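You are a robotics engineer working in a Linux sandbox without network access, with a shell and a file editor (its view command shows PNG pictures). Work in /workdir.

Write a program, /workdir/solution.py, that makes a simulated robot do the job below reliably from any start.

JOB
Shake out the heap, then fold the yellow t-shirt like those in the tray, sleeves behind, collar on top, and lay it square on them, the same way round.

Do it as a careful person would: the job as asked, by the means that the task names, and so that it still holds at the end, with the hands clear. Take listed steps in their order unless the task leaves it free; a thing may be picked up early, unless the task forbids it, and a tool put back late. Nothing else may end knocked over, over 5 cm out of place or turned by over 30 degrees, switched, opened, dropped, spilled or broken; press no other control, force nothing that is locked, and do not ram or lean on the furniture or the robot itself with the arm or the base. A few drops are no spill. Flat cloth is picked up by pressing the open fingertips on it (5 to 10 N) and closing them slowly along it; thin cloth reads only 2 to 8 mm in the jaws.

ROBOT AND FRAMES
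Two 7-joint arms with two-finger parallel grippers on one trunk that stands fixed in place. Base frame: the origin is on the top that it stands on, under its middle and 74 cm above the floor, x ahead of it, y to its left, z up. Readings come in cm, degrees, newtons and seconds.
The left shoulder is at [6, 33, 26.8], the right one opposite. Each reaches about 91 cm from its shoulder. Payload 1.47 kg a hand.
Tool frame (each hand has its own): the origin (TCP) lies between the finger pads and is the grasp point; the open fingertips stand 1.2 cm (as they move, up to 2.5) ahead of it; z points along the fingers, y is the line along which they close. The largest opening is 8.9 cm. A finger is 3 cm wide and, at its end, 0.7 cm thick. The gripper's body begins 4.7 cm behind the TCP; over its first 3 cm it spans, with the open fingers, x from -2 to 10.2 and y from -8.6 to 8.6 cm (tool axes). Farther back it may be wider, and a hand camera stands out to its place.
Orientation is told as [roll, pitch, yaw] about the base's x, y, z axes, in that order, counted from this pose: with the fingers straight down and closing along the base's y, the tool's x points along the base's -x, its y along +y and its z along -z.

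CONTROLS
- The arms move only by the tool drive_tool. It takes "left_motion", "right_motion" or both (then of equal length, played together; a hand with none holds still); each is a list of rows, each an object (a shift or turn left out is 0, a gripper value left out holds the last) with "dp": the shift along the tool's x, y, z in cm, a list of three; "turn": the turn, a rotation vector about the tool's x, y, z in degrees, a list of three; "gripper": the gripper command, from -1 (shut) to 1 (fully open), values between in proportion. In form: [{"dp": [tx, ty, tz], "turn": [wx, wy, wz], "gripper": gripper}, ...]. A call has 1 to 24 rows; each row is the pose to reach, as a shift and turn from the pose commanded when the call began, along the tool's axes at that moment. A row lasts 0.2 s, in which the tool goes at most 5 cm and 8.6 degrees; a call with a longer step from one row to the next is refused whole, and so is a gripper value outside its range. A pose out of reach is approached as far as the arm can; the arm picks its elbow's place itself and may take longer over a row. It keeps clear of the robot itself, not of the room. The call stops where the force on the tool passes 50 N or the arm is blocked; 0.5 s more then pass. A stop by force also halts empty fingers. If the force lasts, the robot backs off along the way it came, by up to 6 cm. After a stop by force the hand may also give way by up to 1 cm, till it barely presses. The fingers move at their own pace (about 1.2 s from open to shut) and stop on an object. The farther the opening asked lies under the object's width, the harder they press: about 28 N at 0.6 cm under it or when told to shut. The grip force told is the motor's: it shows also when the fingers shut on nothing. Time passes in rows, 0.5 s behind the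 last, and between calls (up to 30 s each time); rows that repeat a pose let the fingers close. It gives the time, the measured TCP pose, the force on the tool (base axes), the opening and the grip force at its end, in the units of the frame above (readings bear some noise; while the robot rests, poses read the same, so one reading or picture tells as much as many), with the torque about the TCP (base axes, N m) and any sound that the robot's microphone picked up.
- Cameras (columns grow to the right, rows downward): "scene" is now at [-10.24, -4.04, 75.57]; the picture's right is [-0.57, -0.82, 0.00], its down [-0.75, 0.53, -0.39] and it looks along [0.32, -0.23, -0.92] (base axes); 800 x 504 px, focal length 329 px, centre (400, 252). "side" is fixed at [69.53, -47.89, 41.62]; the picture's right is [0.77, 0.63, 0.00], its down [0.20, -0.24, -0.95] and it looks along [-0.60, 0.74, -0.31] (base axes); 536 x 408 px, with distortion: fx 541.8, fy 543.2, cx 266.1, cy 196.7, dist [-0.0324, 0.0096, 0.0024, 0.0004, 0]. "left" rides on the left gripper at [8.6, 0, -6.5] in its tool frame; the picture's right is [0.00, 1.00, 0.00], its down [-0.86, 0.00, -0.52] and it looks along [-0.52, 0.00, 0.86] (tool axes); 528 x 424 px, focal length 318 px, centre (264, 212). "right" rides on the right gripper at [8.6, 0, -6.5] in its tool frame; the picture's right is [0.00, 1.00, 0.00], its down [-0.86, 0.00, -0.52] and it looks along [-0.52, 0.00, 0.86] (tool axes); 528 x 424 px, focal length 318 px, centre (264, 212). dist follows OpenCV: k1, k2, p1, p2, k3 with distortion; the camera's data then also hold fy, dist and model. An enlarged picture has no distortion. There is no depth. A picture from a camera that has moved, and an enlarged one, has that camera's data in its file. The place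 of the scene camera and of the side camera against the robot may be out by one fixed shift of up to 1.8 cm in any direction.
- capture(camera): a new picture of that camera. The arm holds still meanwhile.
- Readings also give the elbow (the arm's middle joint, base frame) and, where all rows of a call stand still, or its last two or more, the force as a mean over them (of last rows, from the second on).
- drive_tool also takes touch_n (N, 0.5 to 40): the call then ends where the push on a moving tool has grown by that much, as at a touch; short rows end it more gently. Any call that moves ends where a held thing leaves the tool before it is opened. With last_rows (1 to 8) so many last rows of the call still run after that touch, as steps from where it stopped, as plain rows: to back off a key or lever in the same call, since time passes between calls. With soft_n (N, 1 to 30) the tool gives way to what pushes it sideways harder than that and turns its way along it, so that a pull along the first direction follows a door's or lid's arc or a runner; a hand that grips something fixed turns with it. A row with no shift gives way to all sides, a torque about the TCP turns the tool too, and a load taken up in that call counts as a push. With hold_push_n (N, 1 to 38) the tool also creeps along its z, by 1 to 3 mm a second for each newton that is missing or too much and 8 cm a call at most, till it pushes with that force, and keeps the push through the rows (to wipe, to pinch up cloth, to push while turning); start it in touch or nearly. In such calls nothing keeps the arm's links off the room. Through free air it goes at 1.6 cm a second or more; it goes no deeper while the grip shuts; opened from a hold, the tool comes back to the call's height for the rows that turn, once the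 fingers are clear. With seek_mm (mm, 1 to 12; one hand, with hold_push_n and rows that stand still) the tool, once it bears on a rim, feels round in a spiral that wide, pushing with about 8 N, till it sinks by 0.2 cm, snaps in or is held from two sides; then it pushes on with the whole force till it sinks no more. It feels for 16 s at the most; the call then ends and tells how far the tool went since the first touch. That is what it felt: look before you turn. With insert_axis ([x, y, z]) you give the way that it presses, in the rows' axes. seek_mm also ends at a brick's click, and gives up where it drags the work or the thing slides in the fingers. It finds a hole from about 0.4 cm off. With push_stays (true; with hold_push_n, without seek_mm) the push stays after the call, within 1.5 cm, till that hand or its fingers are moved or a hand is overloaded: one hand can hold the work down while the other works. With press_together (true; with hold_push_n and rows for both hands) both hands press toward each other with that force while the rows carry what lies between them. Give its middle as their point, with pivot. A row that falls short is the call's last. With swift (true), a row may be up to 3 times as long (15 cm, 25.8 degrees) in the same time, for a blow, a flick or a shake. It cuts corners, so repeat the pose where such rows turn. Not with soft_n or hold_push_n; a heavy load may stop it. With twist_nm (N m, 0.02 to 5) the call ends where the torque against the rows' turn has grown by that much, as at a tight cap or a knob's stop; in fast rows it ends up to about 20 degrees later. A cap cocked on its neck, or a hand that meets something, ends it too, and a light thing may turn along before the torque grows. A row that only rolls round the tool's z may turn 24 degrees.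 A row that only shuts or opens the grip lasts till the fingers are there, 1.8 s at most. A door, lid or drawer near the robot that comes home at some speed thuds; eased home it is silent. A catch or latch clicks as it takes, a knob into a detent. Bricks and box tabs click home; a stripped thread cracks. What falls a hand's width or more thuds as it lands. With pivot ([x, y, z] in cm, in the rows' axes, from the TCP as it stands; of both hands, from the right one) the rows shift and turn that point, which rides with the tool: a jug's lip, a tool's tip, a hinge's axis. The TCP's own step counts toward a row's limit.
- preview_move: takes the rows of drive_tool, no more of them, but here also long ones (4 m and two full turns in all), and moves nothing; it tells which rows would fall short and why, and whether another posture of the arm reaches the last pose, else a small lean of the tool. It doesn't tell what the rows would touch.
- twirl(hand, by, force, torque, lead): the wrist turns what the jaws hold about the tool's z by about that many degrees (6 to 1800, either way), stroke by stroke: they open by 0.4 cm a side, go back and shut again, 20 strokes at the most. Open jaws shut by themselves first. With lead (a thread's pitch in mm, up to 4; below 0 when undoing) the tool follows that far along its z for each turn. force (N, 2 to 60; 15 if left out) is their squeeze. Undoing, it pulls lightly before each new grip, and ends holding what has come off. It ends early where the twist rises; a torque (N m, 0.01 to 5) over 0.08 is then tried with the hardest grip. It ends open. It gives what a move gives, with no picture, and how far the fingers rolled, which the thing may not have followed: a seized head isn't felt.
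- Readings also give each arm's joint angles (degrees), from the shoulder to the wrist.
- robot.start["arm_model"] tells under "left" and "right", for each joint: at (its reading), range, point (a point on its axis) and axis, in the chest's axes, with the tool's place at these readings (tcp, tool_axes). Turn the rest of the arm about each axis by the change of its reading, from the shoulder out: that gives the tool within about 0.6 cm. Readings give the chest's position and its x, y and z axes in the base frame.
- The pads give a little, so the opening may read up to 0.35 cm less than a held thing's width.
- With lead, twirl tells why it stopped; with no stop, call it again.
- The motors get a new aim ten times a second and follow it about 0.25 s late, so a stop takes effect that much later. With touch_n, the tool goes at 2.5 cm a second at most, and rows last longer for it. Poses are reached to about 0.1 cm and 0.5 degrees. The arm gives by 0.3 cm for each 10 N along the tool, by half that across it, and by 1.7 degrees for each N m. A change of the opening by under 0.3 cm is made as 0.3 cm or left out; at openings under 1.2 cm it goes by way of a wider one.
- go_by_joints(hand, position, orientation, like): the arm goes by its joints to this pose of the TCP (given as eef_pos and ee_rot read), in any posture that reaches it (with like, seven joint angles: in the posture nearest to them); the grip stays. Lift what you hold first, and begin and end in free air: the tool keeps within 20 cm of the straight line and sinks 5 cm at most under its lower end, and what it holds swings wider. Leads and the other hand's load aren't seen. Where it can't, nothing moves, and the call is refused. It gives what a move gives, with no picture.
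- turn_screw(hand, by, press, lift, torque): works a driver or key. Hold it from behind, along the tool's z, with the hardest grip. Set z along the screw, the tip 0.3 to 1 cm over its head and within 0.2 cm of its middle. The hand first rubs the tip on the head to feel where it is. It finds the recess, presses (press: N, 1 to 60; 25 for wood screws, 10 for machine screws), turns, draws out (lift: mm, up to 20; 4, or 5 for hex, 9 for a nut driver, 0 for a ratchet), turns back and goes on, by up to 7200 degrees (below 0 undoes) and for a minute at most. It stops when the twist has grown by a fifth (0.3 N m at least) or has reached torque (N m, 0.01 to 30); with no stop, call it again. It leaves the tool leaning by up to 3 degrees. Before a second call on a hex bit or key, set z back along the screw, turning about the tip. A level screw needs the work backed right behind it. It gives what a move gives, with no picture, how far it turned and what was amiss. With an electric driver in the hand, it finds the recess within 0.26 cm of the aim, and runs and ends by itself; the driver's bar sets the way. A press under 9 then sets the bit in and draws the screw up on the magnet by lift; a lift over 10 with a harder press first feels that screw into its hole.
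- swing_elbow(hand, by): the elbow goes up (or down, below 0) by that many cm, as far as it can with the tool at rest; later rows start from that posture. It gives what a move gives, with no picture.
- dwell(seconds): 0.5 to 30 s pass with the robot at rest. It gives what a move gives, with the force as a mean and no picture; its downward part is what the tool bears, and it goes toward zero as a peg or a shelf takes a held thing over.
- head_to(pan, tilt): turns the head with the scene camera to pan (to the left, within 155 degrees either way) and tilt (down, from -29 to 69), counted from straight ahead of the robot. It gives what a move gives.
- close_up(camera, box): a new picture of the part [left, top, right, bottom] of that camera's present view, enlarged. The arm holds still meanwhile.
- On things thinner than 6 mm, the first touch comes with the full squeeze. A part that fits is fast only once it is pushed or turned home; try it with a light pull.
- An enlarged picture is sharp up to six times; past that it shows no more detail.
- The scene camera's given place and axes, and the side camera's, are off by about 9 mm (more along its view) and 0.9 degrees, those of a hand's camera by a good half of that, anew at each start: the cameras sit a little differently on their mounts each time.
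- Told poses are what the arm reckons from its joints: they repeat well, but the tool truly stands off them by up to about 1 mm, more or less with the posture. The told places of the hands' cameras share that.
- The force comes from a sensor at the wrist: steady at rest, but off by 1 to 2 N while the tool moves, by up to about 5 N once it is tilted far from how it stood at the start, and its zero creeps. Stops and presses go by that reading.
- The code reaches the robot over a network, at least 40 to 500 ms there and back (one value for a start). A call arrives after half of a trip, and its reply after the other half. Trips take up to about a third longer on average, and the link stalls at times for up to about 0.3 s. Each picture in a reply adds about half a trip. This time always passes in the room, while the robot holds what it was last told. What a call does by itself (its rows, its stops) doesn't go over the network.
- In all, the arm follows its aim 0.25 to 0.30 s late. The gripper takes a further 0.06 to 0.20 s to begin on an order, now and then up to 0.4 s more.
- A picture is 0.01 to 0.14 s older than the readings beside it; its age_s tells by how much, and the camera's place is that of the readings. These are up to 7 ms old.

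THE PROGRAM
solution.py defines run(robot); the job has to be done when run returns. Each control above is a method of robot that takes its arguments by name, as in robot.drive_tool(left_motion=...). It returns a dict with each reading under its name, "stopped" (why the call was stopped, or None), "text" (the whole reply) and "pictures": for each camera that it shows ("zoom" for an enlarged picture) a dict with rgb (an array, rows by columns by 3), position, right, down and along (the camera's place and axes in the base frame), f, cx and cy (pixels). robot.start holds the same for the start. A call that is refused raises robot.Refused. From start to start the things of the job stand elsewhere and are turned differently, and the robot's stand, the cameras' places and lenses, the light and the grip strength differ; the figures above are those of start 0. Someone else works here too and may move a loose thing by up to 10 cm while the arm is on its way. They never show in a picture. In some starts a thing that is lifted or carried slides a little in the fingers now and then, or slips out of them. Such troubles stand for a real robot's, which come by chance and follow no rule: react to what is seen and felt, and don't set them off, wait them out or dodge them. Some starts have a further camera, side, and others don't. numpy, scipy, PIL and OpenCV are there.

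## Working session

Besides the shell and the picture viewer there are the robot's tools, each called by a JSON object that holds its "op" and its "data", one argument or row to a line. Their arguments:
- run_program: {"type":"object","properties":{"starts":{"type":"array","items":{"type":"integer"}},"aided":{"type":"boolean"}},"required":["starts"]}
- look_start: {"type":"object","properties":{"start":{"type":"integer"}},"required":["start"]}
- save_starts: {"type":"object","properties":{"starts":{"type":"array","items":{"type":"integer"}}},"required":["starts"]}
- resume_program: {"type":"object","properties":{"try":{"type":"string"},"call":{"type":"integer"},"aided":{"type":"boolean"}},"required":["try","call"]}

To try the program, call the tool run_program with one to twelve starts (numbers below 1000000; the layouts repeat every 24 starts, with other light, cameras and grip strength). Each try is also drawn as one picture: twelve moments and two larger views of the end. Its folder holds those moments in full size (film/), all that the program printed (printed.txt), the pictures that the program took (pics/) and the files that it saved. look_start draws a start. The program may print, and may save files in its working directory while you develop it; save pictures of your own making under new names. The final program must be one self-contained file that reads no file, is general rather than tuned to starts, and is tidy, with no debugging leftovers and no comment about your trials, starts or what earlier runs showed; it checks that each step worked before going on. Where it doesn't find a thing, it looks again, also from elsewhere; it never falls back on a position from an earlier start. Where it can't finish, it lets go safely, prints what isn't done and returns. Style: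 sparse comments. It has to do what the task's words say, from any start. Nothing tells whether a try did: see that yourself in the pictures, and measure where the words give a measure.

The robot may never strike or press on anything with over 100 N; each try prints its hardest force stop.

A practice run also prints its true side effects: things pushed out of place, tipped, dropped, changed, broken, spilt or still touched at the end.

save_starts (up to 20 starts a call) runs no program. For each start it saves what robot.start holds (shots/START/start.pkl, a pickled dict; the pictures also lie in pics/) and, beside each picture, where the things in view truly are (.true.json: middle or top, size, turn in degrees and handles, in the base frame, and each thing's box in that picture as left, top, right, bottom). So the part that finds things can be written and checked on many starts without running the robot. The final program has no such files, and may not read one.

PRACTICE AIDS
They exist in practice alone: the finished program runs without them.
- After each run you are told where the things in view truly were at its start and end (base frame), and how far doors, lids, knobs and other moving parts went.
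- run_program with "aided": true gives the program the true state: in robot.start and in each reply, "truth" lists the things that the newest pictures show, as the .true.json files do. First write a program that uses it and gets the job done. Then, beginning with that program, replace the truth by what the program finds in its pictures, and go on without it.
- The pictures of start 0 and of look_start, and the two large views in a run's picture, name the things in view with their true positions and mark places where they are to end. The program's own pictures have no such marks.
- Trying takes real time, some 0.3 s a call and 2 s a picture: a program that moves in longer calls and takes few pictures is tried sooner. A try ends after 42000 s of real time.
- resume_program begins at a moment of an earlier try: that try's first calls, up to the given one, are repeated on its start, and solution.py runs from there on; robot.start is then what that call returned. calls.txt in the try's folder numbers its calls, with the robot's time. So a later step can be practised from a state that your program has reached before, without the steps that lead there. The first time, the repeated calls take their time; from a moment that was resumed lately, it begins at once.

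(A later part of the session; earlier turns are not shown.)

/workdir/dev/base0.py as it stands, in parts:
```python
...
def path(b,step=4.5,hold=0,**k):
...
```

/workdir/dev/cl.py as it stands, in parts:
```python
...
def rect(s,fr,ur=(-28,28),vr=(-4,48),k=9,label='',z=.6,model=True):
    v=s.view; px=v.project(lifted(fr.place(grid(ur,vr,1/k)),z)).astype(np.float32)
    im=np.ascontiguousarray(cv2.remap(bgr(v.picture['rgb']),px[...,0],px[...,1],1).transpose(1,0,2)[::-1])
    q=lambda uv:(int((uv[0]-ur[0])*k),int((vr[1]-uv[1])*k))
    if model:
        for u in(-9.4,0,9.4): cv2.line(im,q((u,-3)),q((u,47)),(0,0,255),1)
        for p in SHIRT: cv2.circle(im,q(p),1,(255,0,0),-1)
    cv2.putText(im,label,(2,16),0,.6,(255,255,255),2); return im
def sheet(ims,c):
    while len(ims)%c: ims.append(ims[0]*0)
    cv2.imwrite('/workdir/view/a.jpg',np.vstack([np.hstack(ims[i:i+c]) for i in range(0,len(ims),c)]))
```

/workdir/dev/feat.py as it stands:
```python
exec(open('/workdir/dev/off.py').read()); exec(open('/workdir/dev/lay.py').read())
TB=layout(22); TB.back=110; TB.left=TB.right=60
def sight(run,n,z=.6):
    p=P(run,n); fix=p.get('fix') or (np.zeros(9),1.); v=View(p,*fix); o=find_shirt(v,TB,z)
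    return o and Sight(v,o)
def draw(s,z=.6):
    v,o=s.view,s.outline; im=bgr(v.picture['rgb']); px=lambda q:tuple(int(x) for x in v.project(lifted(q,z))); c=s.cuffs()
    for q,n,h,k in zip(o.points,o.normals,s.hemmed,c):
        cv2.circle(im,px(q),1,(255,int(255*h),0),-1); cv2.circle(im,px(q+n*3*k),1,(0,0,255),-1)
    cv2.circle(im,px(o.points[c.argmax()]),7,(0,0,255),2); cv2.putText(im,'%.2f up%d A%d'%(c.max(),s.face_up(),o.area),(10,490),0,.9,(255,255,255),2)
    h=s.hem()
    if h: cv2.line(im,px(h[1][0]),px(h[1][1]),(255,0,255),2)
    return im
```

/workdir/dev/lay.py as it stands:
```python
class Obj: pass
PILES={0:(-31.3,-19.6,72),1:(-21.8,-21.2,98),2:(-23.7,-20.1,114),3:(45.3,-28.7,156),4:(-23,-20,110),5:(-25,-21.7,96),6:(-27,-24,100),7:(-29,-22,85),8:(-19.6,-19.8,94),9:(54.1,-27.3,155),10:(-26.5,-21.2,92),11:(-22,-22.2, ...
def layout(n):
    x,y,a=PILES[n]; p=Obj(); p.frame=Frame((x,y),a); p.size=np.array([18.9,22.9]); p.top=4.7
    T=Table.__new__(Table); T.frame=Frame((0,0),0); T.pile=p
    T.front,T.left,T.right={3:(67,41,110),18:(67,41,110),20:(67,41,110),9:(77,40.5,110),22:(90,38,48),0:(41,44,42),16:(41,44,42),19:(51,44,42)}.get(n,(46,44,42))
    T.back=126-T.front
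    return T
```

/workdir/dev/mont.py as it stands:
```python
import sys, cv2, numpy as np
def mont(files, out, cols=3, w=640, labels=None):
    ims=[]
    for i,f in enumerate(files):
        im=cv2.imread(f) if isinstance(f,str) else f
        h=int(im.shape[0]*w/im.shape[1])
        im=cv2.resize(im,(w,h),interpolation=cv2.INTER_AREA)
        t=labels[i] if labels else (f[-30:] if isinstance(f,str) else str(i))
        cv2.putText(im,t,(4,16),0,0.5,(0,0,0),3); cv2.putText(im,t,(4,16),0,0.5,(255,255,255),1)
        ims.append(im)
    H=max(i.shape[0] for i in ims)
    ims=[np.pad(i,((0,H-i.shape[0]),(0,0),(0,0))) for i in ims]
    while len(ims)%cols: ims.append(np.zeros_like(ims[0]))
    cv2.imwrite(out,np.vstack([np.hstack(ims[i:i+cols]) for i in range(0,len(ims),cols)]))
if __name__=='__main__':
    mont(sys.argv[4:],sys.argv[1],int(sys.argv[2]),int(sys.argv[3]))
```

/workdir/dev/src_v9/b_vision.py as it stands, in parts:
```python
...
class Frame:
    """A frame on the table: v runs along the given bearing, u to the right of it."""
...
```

```bash
cd /workdir; cat > dev/fl.py <<'E'
# rectified views at the 'flat' lines of dev runs
exec(open('/workdir/dev/cl.py').read())
def nums(l): return [float(x) for x in re.findall(r'-?\d+\.?\d*(?:e-?\d+)?',l)]
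ims=[]
for r in sys.argv[2:]:
  for d in sorted(glob.glob('/workdir/runs/'+r+'*')):
    for l in open(d+'/log.txt'):
        if l[0]=='#': n=int(l.split()[0][1:])
        if l.startswith('flat '): x=nums(l); ims.append(rect(sight(os.path.basename(d),n),Frame(x[:2],x[2]),(-30,30),(-4,50),1900/int(sys.argv[1])/60,d[-3:]+' %d'%n))
sheet(ims,int(sys.argv[1]))
E
python3 dev/fl.py 3 050_start502; sed -n 210,255p runs/050_start502/log.txt | cut -c1-200; grep -E "^(table|pile)" runs/050_start502/log.txt
```

```text
STAGE shake_out
#84 capture [] {'camera': 'scene'} T1882 t None  
#85 close_up [] {'camera': 'scene', 'box': [142, 83, 461, 284]} T1883 t None  
SEE
flat [29.4 22.4] -12.99287628940827 0.7652594367356422 3.830184448095152 [21.56537675654364, 14.568194078765863] False
hem [[33.974467130853554, 37.67140231001528], [28.193771684800744, 6.980979627248915]] False
#86 preview_move [24] {} T1884 t None  every row is in reach
take margin 1.5012742474436536 {'l': array([32.7, 35.8,  3. , 79.3, -2.3,  9.4,  4.3]), 'r': array([27.4,  9.2,  3.1, 79.3, -3.9,  0.7,  4.3])}
#87 drive_tool [12] {'swift': True} T1887 t 151.3  
     l [32.62, 35.5, 14.12] [3.9, -0.3, -100.9] [-0.2, 0.0, 0.0] 4.37 0.0 [-23 -40  18 166  17  51  60]
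     r [27.27, 9.29, 14.15] [3.7, 0.3, -100.6] [-0.3, 0.5, 0.4] 4.39 0.1 [ 40   7  25 125  -8  48  -9]
#88 capture [] {'camera': 'scene'} T1888 t None  
#89 drive_tool [1] {'swift': True} T1889 t 152.9  
     l [32.61, 35.46, 6.59] [4.1, 0.1, -100.5] [0.1, -0.1, 0.2] 4.37 0.1 [-22 -25  22 172  20  30  60]
     r [27.39, 9.19, 6.65] [3.8, -0.2, -100.7] [-0.4, 0.6, 0.5] 4.39 0.0 [ 42  16  23 128 -16  38  -3]
#90 capture [] {'camera': 'scene'} T1890 t None  
#91 drive_tool [3] {'touch_n': 12} T1905 t 155.7  
     l [32.77, 35.81, 3.02] [3.7, -8.8, -100.6] [-0.2, 0.0, 0.3] 4.37 0.0 [-20 -11  13 169  30  24  45]
     r [27.38, 9.22, 2.98] [4.3, -0.1, -100.7] [-0.1, 0.4, 0.7] 4.39 0.0 [ 44  21  20 128 -21  33   1]
     T [[[28.3, 7.0, 1.2], [34.0, 37.8, 1.3], [66.3, 34.2, 0.1], [54.6, 3.4, 0.1]], [72.3, 13.2, 0.2], 0.83, 3.2]
#92 drive_tool [8] {'hold_push_n': 6} T1949 t 158.1  
     l [34.77, 35.41, 2.74] [4.0, -8.9, -100.6] [-1.8, 0.5, 4.4] 0.28 4.9 [-19  -7  13 165  30  23  46]
     r [29.39, 9.01, 2.74] [4.4, 0.0, -100.6] [-1.7, 0.5, 5.7] 0.28 7.9 [ 42  22  20 127 -22  33  -1]
     T [[[29.2, 6.6, 0.7], [35.2, 37.4, 1.4], [66.3, 34.2, 0.1], [54.6, 3.4, 0.1]], [72.4, 13.1, 0.2], 0.8, 3.2]
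widths [0.28, 0.28]
#93 drive_tool [11] {'swift': True} T1990 t 161.2  
     l [53.89, 31.04, 52.32] [8.5, 1.7, -101.7] [-0.3, -0.5, -0.1] 0.28 5.5 [-19   6  24  63  -3 103  82]
     r [47.71, 3.68, 52.11] [20.4, 19.2, -101.4] [-0.1, 0.7, 0.6] 0.21 6.6 [ 24   1  20  78  -7  75 -31]
     T [[[48.2, 2.1, 49.5], [54.5, 33.3, 51.4], [56.6, 36.0, 14.9], [52.7, 0.7, 15.8]], [60.6, 16.0, 8.6], 0.22, 51.4]
#94 drive_tool [10] {'swift': True} T2021 t 164.2  
     l [53.46, 31.3, 52.33] [18.0, 3.7, -100.9] [-0.6, -0.4, -0.5] 0.28 5.6 [-20  -7  20  81   2  88  79]
     r [47.52, 3.95, 52.03] [20.8, 19.5, -101.2] [-0.3, 0.9, 0.4] 0.21 6.2 [ 24   0  20  79  -7  74 -30]
     T [[[48.0, 2.4, 49.4], [54.3, 33.6, 51.5], [50.8, 37.3, 15.1], [48.2, 2.1, 15.3]], [52.7, 18.1, 7.5], 0.14, 51.5]
#95 drive_tool [23] {} T2086 t 169.8  
     l [34.55, 35.45, 3.45] [-0.1, 0.0, -101.4] [-0.1, -0.5, 0.0] 0.28 5.5 [-23 -10  20 166   8  24  68]
     r [28.97, 8.59, 3.45] [0.0, -0.2, -101.6] [-0.1, 0.4, 0.4] 0.21 6.7 [ 39  21  22 127 -14  34  -7]
     T [[[28.6, 6.5, 1.2], [35.1, 37.7, 2.4], [63.7, 32.7, 0.1], [57.3, 2.0, 0.2]], [73.5, 14.2, 0.2], 0.82, 3.3]
#96 preview_move [5] {} T2090 t None  every row is in reach
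#97 drive_tool [6] {} T2104 t 172.0  
     l [32.06, 35.92, 14.47] [-0.1, 0.0, -101.4] [-0.1, -0.3, -0.2] 2.16 0.0 [-23 -38  17 163  13  55  62]
     r [26.57, 9.09, 14.52] [0.1, 0.0, -101.6] [0.1, 0.6, 0.6] 2.12 0.1 [ 37   6  27 125  -4  50 -12]
     T [[[28.7, 6.6, 1.2], [34.3, 38.2, 1.1], [63.7, 32.7, 0.1], [57.3, 2.0, 0.2]], [73.5, 14.2, 0.2], 0.83, 3.3]
#98 drive_tool [12] {'swift': True} T2108 t 175.8  
     l [30.13, 50.04, 24.1] [0.1, 0.1, -144.6] [-0.3, -0.3, 0.2] 3.08 0.1 [-25 -36  -9 146  -5  70   5]
     r [30.12, -50.0, 23.8] [-0.1, 0.0, 145.1] [-0.1, 0.6, 0.4] 2.99 0.1 [-15 -37 -17 147 -11  70  10]
STAGE shake_out
pile [ 32.6 -21.5] 104.94863999919639 [19.3 23.7]
pile [ 31.1 -21.9] 104.58692362309537 [18.9 23.2]
table 91.5 5.0 38.5 47.5 place [28.5 13.5] -12.0
pile [ 31.1 -21.9] 104.57676828076832 [18.9 23.1]
```

View /workdir/view/a.jpg

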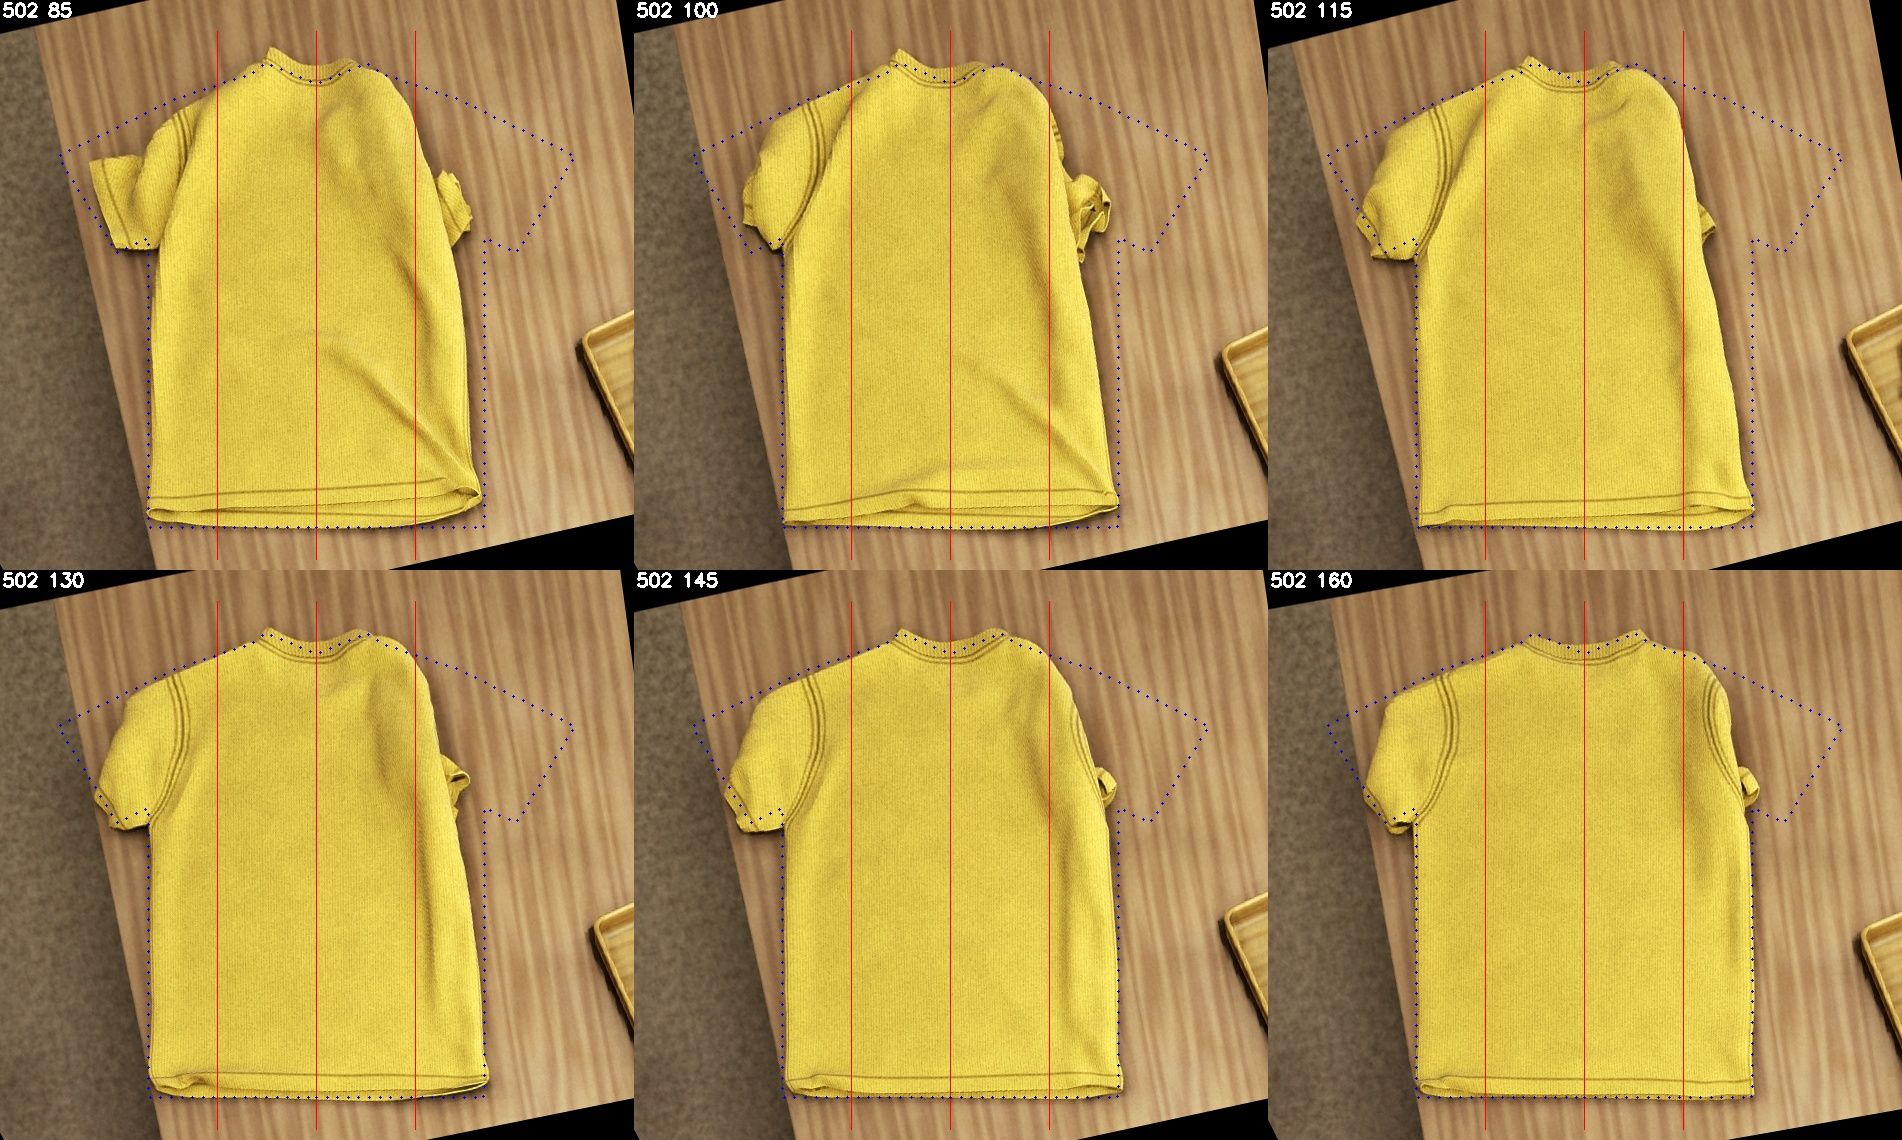

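```bash
cd /workdir; for d in runs/0{35,38,39,40,43,45,50}*; do [ -f $d/log.txt ] && echo $(basename $d) $(grep -E "^flat" $d/log.txt | python3 -c "
import sys,re
for l in sys.stdin:
    x=[float(a) for a in re.findall(r'-?\d+\.?\d*(?:e-?\d+)?',l)]; print('| %.1f/%.1f %.1f %.1f'%tuple(x[3:7]),end=' ')
"); done
```

```text
035_start289 | 0.2/0.7 19.3 19.8
035_start290 | 0.2/0.6 20.3 20.0
035_start292 | 0.3/0.6 20.0 20.5
035_start293 | 0.2/0.6 20.0 19.7
035_start295 | 0.3/0.9 20.9 20.1
035_start298 | 0.3/0.7 21.3 19.9
035_start299 | 0.2/0.8 19.5 20.1
035_start301 | 0.3/1.3 19.9 19.8
035_start302 | 0.2/0.6 19.9 20.8
035_start305 | 0.2/0.6 21.0 20.6
035_start307 | 0.3/0.6 19.9 20.5
035_start309 | 0.3/2.1 21.5 19.8
038_start36
039_start336 | 0.3/0.7 21.1 19.9
039_start339 | 0.3/1.3 19.7 18.8
039_start342 | 0.1/0.7 19.8 20.1
039_start344 | 0.3/1.3 19.0 20.7
039_start345 | 0.3/0.9 18.8 19.7
039_start348 | 0.1/0.6 18.7 20.3
039_start351 | 0.2/0.8 20.0 20.0
039_start352 | 0.5/1.6 19.7 20.6
039_start354 | 0.2/0.6 19.4 20.6
039_start356 | 0.2/0.6 21.3 20.8
039_start358 | 0.6/3.0 19.0 18.0 | 0.5/3.2 23.6 17.7 | 0.4/2.7 19.7 17.4
039_start359 | 0.2/0.6 20.2 19.8
040_start360 | 0.2/1.7 19.9 19.5
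040_start363 | 0.3/1.2 20.1 20.1
040_start366 | 0.2/0.6 18.7 19.1
040_start367 | 0.3/1.0 19.6 19.9 | 0.5/2.0 19.7 19.5
040_start371 | 0.2/0.6 21.0 20.4
040_start375 | 0.2/0.9 19.8 19.7 | 0.2/0.7 19.4 19.8
040_start376 | 0.3/0.8 20.0 19.9
040_start378 | 0.3/0.9 19.7 20.0
040_start379 | 0.2/0.9 21.3 20.2
040_start380 | 0.4/2.2 21.1 19.1
040_start381 | 0.2/0.7 19.3 19.9
040_start387 | 0.3/0.8 20.3 21.1
043_start432 | 0.3/1.3 18.6 19.6
043_start433 | 0.6/2.8 20.4 20.0
043_start434 | 0.2/0.4 18.8 19.9
043_start436 | 0.2/1.2 19.2 19.3
043_start437 | 0.9/3.4 18.3 20.7 | 0.8/3.6 18.6 21.2 | 0.8/3.8 19.3 19.8 | 0.5/1.9 19.4 21.1
043_start439 | 0.2/0.9 19.5 18.3
043_start440 | 0.2/0.5 17.5 20.3
043_start445 | 0.3/1.2 19.5 19.6
043_start447 | 0.2/0.7 21.9 19.7
043_start451 | 0.3/1.4 18.7 20.8
043_start453 | 0.2/0.7 20.6 19.8
043_start455 | 0.3/0.9 21.0 19.8
045_start456 | 0.6/1.8 19.4 21.2
045_start457 | 0.3/1.3 19.0 20.1
045_start458 | 0.2/0.6 20.4 20.6
045_start460 | 0.3/0.9 19.6 19.6
045_start461 | 0.3/1.7 20.9 19.6
045_start463 | 0.3/1.2 22.2 20.3
045_start464 | 0.3/0.8 18.9 20.0
045_start469 | 0.3/1.2 18.3 19.5
045_start471 | 0.3/1.1 18.8 19.6
045_start475 | 0.3/0.8 18.9 19.6
045_start477 | 0.4/1.7 21.0 20.8
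045_start479 | 0.1/0.6 22.7 20.0
050_start480 | 0.3/1.0 19.0 19.4
050_start481 | 0.2/0.9 19.1 20.2
050_start482 | 0.2/0.6 19.5 20.7
050_start484 | 0.2/1.2 18.9 20.4
050_start485 | 0.3/1.1 20.1 20.0
050_start487 | 0.1/0.7 20.9 19.7
050_start488 | 0.2/0.6 20.8 20.7
050_start493 | 0.2/0.6 20.4 20.8
050_start497 | 0.2/0.6 17.9 21.0
050_start499 | 0.3/0.5 19.9 21.6
050_start502 | 0.8/3.8 21.6 14.6 | 0.7/3.3 19.8 15.1 | 0.7/3.8 21.6 12.3 | 0.4/2.4 21.1 14.4 | 0.3/2.1 21.5 15.6 | 0.2/0.9 20.9 16.5
050_start503 | 0.3/1.2 20.6 20.5
```

```bash
cd /workdir; cat > dev/s4.py <<'E'
# larger views at the last fits, packet and end of dev runs
exec(open('/workdir/dev/cl.py').read())
def nums(l): return [float(x) for x in re.findall(r'-?\d+\.?\d*(?:e-?\d+)?',l)]
ims=[]
for r in sys.argv[1:]:
    d='/workdir/runs/'+r; L=[];K=E=None
    for l in open(d+'/log.txt'):
        if l[0]=='#': n=int(l.split()[0][1:])
        if l.startswith('fit '): x=nums(l); L.append((n,Frame(x[:2],x[2])))
        if l.startswith('stack end'): K=KK
        if l.startswith('packet '): KK=n
        if l.startswith('pile '): x=nums(l); PF=Frame(x[:2],x[2])
        if l.startswith('edges'): E=n
    for n,F in [L[-4],L[-3],L[-1],(K,L[-1][1])]: ims.append(rect(sight(r,n),F,(-15,23),(-3,47),10,r[9:]+' %d'%n,model=False))
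    ims.append(rect(sight(r,E,6.4),PF,(-19,19),(-25,25),10,'',6.2,False))
sheet(ims,5)
E
python3 dev/s4.py 050_start497 050_start499 050_start482; awk '/STAGE fold_in_half/{f=1} /STAGE stack/{f=0} f' runs/050_start499/log.txt | cut -c1-200 | grep -v "^     T"
```

```text
STAGE fold_in_half
#152 capture [] {'camera': 'scene'} T2137 t None  
#153 close_up [] {'camera': 'scene', 'box': [201, 181, 531, 389]} T2138 t None  
SEE
packet [-48.5   6.6] -162.5093348084107 [19.2 43.8] 0.9003395378289994 0.7770944337786467
fit [-27.9  13.1] 199.09641796939988 0.47517477087557136 1.8989635774641165 [[9.3, 9.3, 8.5, 8.0], [9.3, 9.0, 10.5, 10.5]]
#154 preview_move [17] {} T2138 t None  every row is in reach
take margin 2.05308647904085 {'r': array([-25.7,   6.2,   2.9, 289.1,   5.2, -10.7,   4.8]), 'l': array([ -30.3,   20.2,    2.9, -250.9,    1.8,   19.3,    4.8])}
#155 drive_tool [12] {'swift': True} T2141 t 237.1  
     l [-30.11, 19.69, 14.0] [-7.8, 0.0, -71.0] [-0.2, 0.1, 0.6] 4.76 0.0 [140 -14  20 149   8  37 -98]
     r [-25.9, 6.29, 13.99] [-5.5, -11.5, 109.0] [-0.7, 0.4, 0.2] 4.8 0.1 [ 146    8  -14  125  -12   39 -148]
#156 capture [] {'camera': 'scene'} T2142 t None  
#157 drive_tool [1] {'swift': True} T2143 t 238.6  
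     l [-30.32, 19.82, 6.47] [-4.2, -8.0, -70.9] [-0.6, 0.3, 0.4] 4.76 0.2 [134   0  28 149 -18  28 -74]
     r [-26.02, 6.09, 6.4] [-5.7, -12.1, 109.0] [-0.4, 0.2, 0.0] 4.8 0.1 [ 148   18  -16  129  -12   26 -146]
#158 capture [] {'camera': 'scene'} T2143 t None  
#159 drive_tool [3] {'touch_n': 12} T2157 t 241.2  
     l [-30.25, 20.1, 3.02] [-7.9, -17.8, -70.9] [1.6, -0.3, 6.2] 4.8 1.6 [138   8  26 148 -53  27 -41]
     r [-25.71, 6.3, 2.97] [1.5, -11.9, 109.0] [-0.5, 0.1, 0.1] 4.8 0.0 [ 137   21   -8  132   -1   16 -158]
#160 drive_tool [8] {'hold_push_n': 6} T2214 t 243.6  
     l [-32.52, 19.43, 3.09] [-8.2, -17.8, -70.4] [1.0, 0.2, 6.0] 0.4 7.2 [138  11  26 143 -53  29 -40]
     r [-27.98, 5.7, 2.95] [1.4, -12.0, 109.1] [0.8, 1.2, 6.8] 0.52 4.1 [ 140   22   -8  129   -2   17 -154]
widths [0.52, 0.4]
#161 drive_tool [17] {} T2335 t 248.1  
     l [-68.69, 7.17, 5.0] [-26.1, 10.1, -71.1] [-0.2, -0.4, -0.2] 0.36 7.4 [142  67  31  59 -25  34 -82]
     r [-64.79, -6.29, 5.07] [11.5, -13.7, 109.1] [-0.6, 0.7, 0.4] 0.28 27.6 [ 162   59   -4   63    0   41 -129]
#162 preview_move [5] {} T2343 t None  every row is in reach
#163 drive_tool [8] {} T2399 t 250.9  
     l [-70.55, 6.51, 16.52] [-39.2, 16.2, -71.3] [-0.2, -0.5, 0.0] 2.28 0.1 [136  58  37  68 -24  23 -80]
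     r [-66.69, -7.29, 16.32] [17.8, -21.9, 109.3] [-0.1, -0.1, 0.1] 2.2 0.1 [ 165   47   -6   70   -3   36 -128]
#164 drive_tool [12] {'swift': True} T2403 t 254.6  
     l [-20.1, 27.1, 33.98] [0.0, 0.0, 13.0] [-0.5, 0.6, 0.3] 2.88 0.1 [120 -50  28 132  22  94 -27]
     r [-20.02, -27.06, 33.88] [-0.3, 0.1, -12.8] [-0.4, 0.5, 0.1] 3.12 0.0 [144 -44  14 134  10  89 -12]
#165 go_by_joints [] {'hand': 'left'} T2405 t 256.4  
     l [-20.02, 26.97, 34.02] [-0.2, 0.0, 13.1] [-0.4, 0.5, 0.3] 2.88 0.1 [162 -41   3 134   2  88  -3]
STAGE fold_in_half
#166 capture [] {'camera': 'scene'} T2406 t None  
#167 close_up [] {'camera': 'scene', 'box': [215, 167, 432, 304]} T2407 t None  
SEE
packet [-61.6   3.1] -159.7447361912331 [19.  22.8] 0.8718880451250134 0.27559127629323044
```

View /workdir/view/a.jpg

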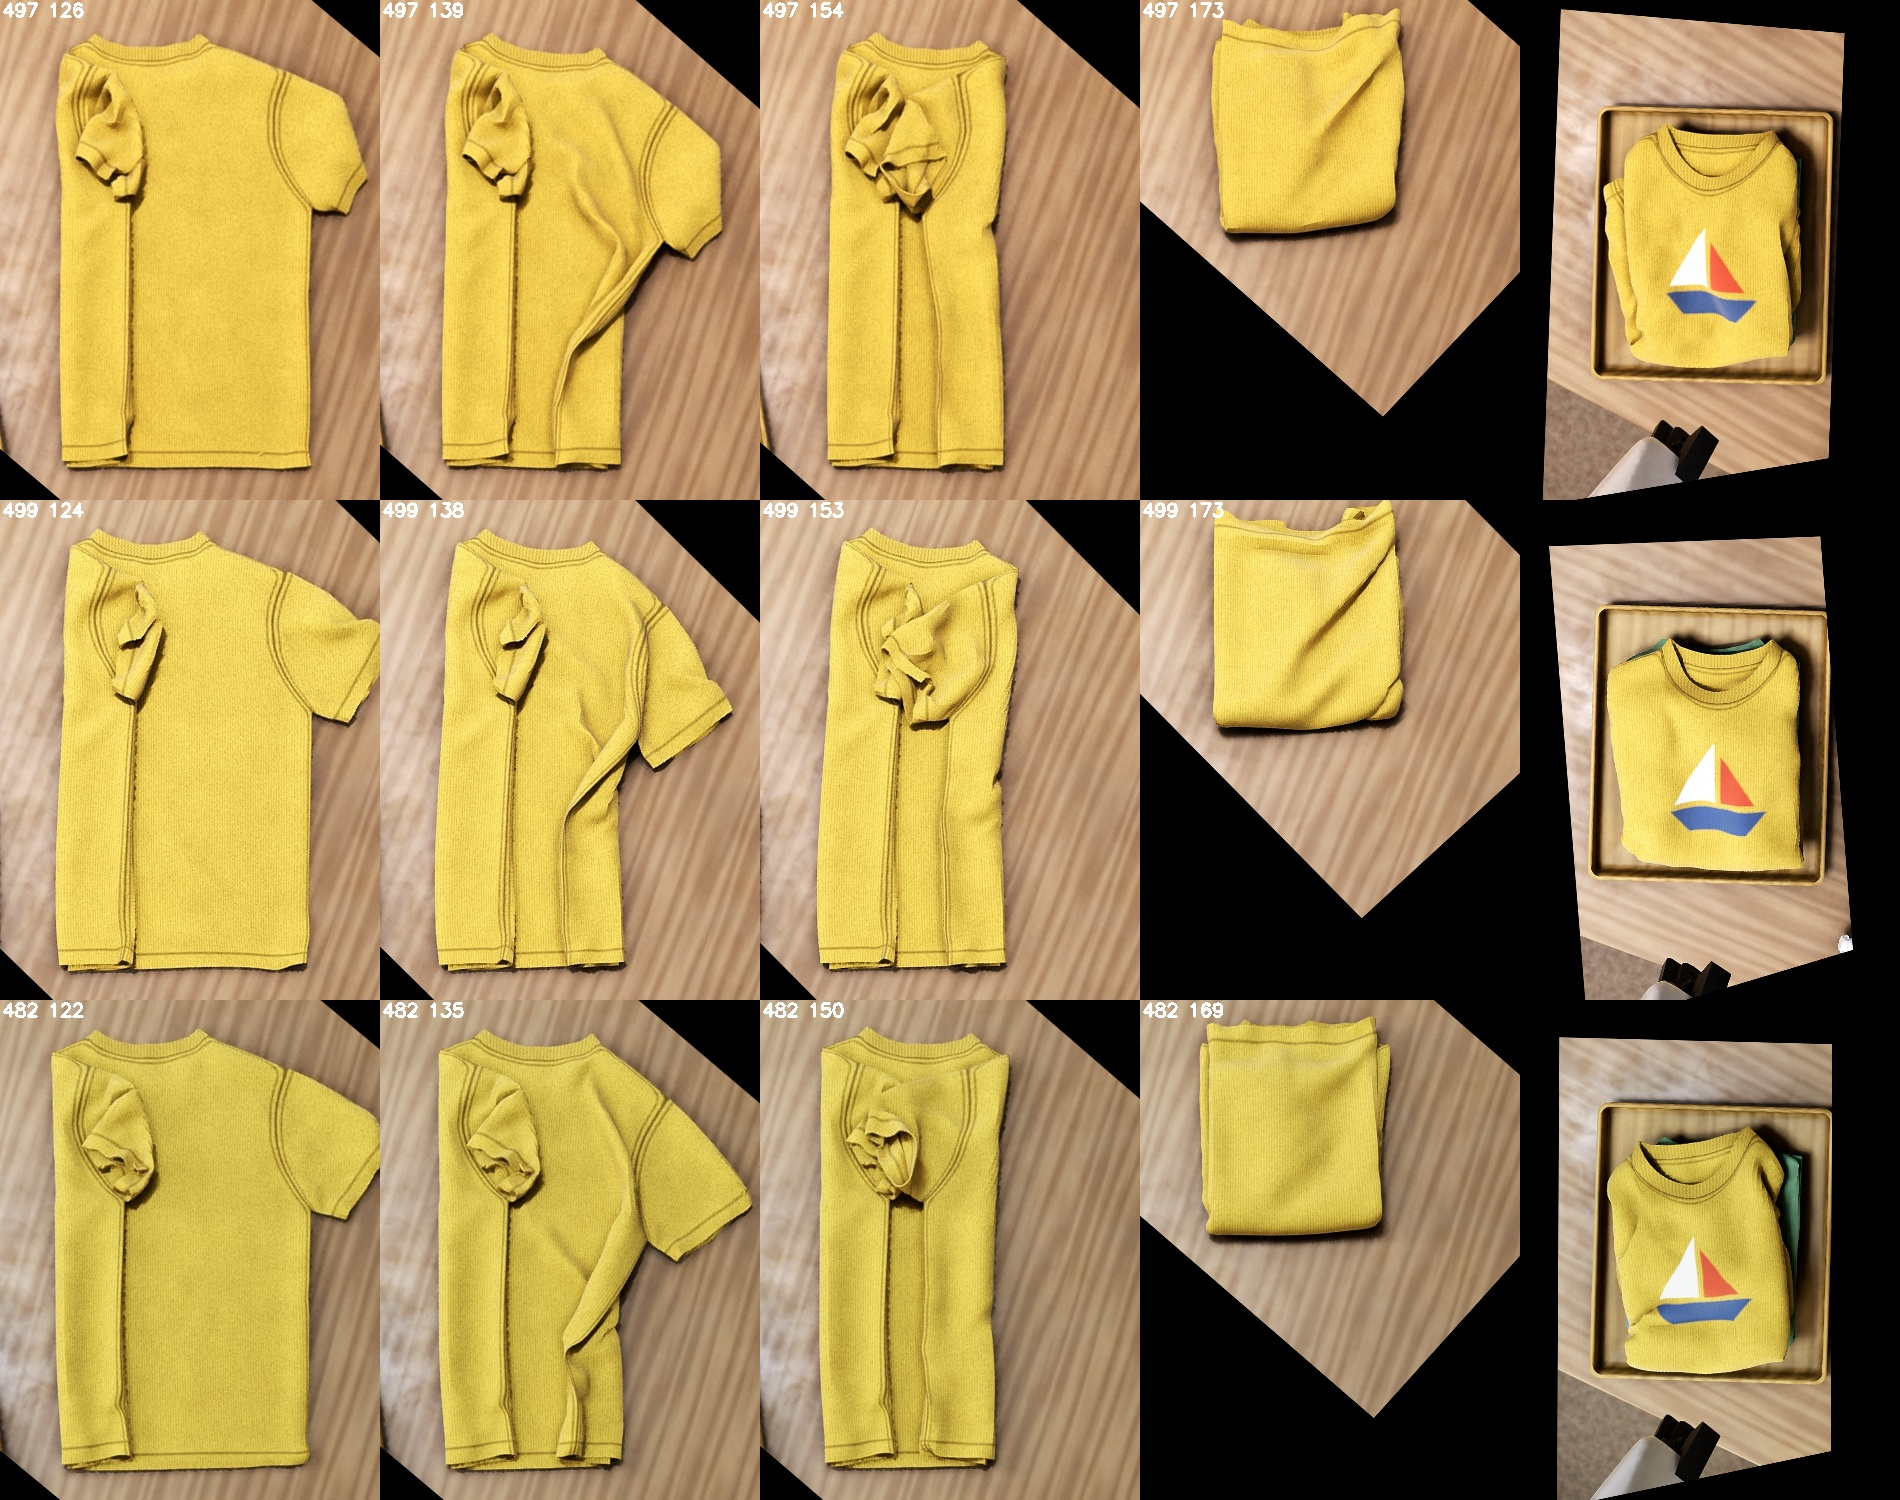

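```bash
cd /workdir; cat dev/zs.py; cat dev/off.py; cat dev/feat.py | head -30; python3 dev/zs.py 5 380 050_start502:0:86 039_start358:0:120 2>&1 | tail -3
```

```text
# zs.py cols width run... : zoomed pictures showing the shirt (from 'SEE' marks or all large zooms)
exec(open('/workdir/dev/off.py').read())
ims=[];lab=[]
for r in sys.argv[3:]:
    sl=slice(None)
    if ':' in r: r,a,b=r.split(':'); sl=slice(int(a) if a else None,int(b) if b else None)
    I=[]
    for n in pics(r):
        p=P(r,n)
        if 450<p['f']<1550 or (p['f']>450 and n>24):
            if View(p,*p['fix']).colours()['yellow'].mean()>.1: I.append((bgr(p['rgb']),f'{r[4:]} {n}'))
    for i,l in I[sl]: ims.append(i); lab.append(l)
mont(ims,'/workdir/view/a.jpg',int(sys.argv[1]),int(sys.argv[2]),lab); print(len(ims))
import glob, pickle, sys, os
sys.path.insert(0,'/workdir/dev')
for _f in sorted(glob.glob('/workdir/src/*.py')): exec(compile(open(_f).read(),_f,'exec'))
from mont import mont
np.set_printoptions(suppress=True, precision=2, linewidth=200)
def P(run,n):
    d=pickle.load(open(f'/workdir/runs/{run}/p%03d.pkl'%n,'rb')); d['rgb']=cv2.imdecode(d['rgb'],1); return d
def pics(run): return sorted(int(os.path.basename(f)[1:4]) for f in glob.glob(f'/workdir/runs/{run}/p[0-9]*.pkl'))
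def bgr(a): return np.ascontiguousarray(a[...,::-1])
exec(open('/workdir/dev/off.py').read()); exec(open('/workdir/dev/lay.py').read())
TB=layout(22); TB.back=110; TB.left=TB.right=60
def sight(run,n,z=.6):
    p=P(run,n); fix=p.get('fix') or (np.zeros(9),1.); v=View(p,*fix); o=find_shirt(v,TB,z)
    return o and Sight(v,o)
def draw(s,z=.6):
    v,o=s.view,s.outline; im=bgr(v.picture['rgb']); px=lambda q:tuple(int(x) for x in v.project(lifted(q,z))); c=s.cuffs()
    for q,n,h,k in zip(o.points,o.normals,s.hemmed,c):
        cv2.circle(im,px(q),1,(255,int(255*h),0),-1); cv2.circle(im,px(q+n*3*k),1,(0,0,255),-1)
    cv2.circle(im,px(o.points[c.argmax()]),7,(0,0,255),2); cv2.putText(im,'%.2f up%d A%d'%(c.max(),s.face_up(),o.area),(10,490),0,.9,(255,255,255),2)
    h=s.hem()
    if h: cv2.line(im,px(h[1][0]),px(h[1][1]),(255,0,255),2)
    return im
33
```

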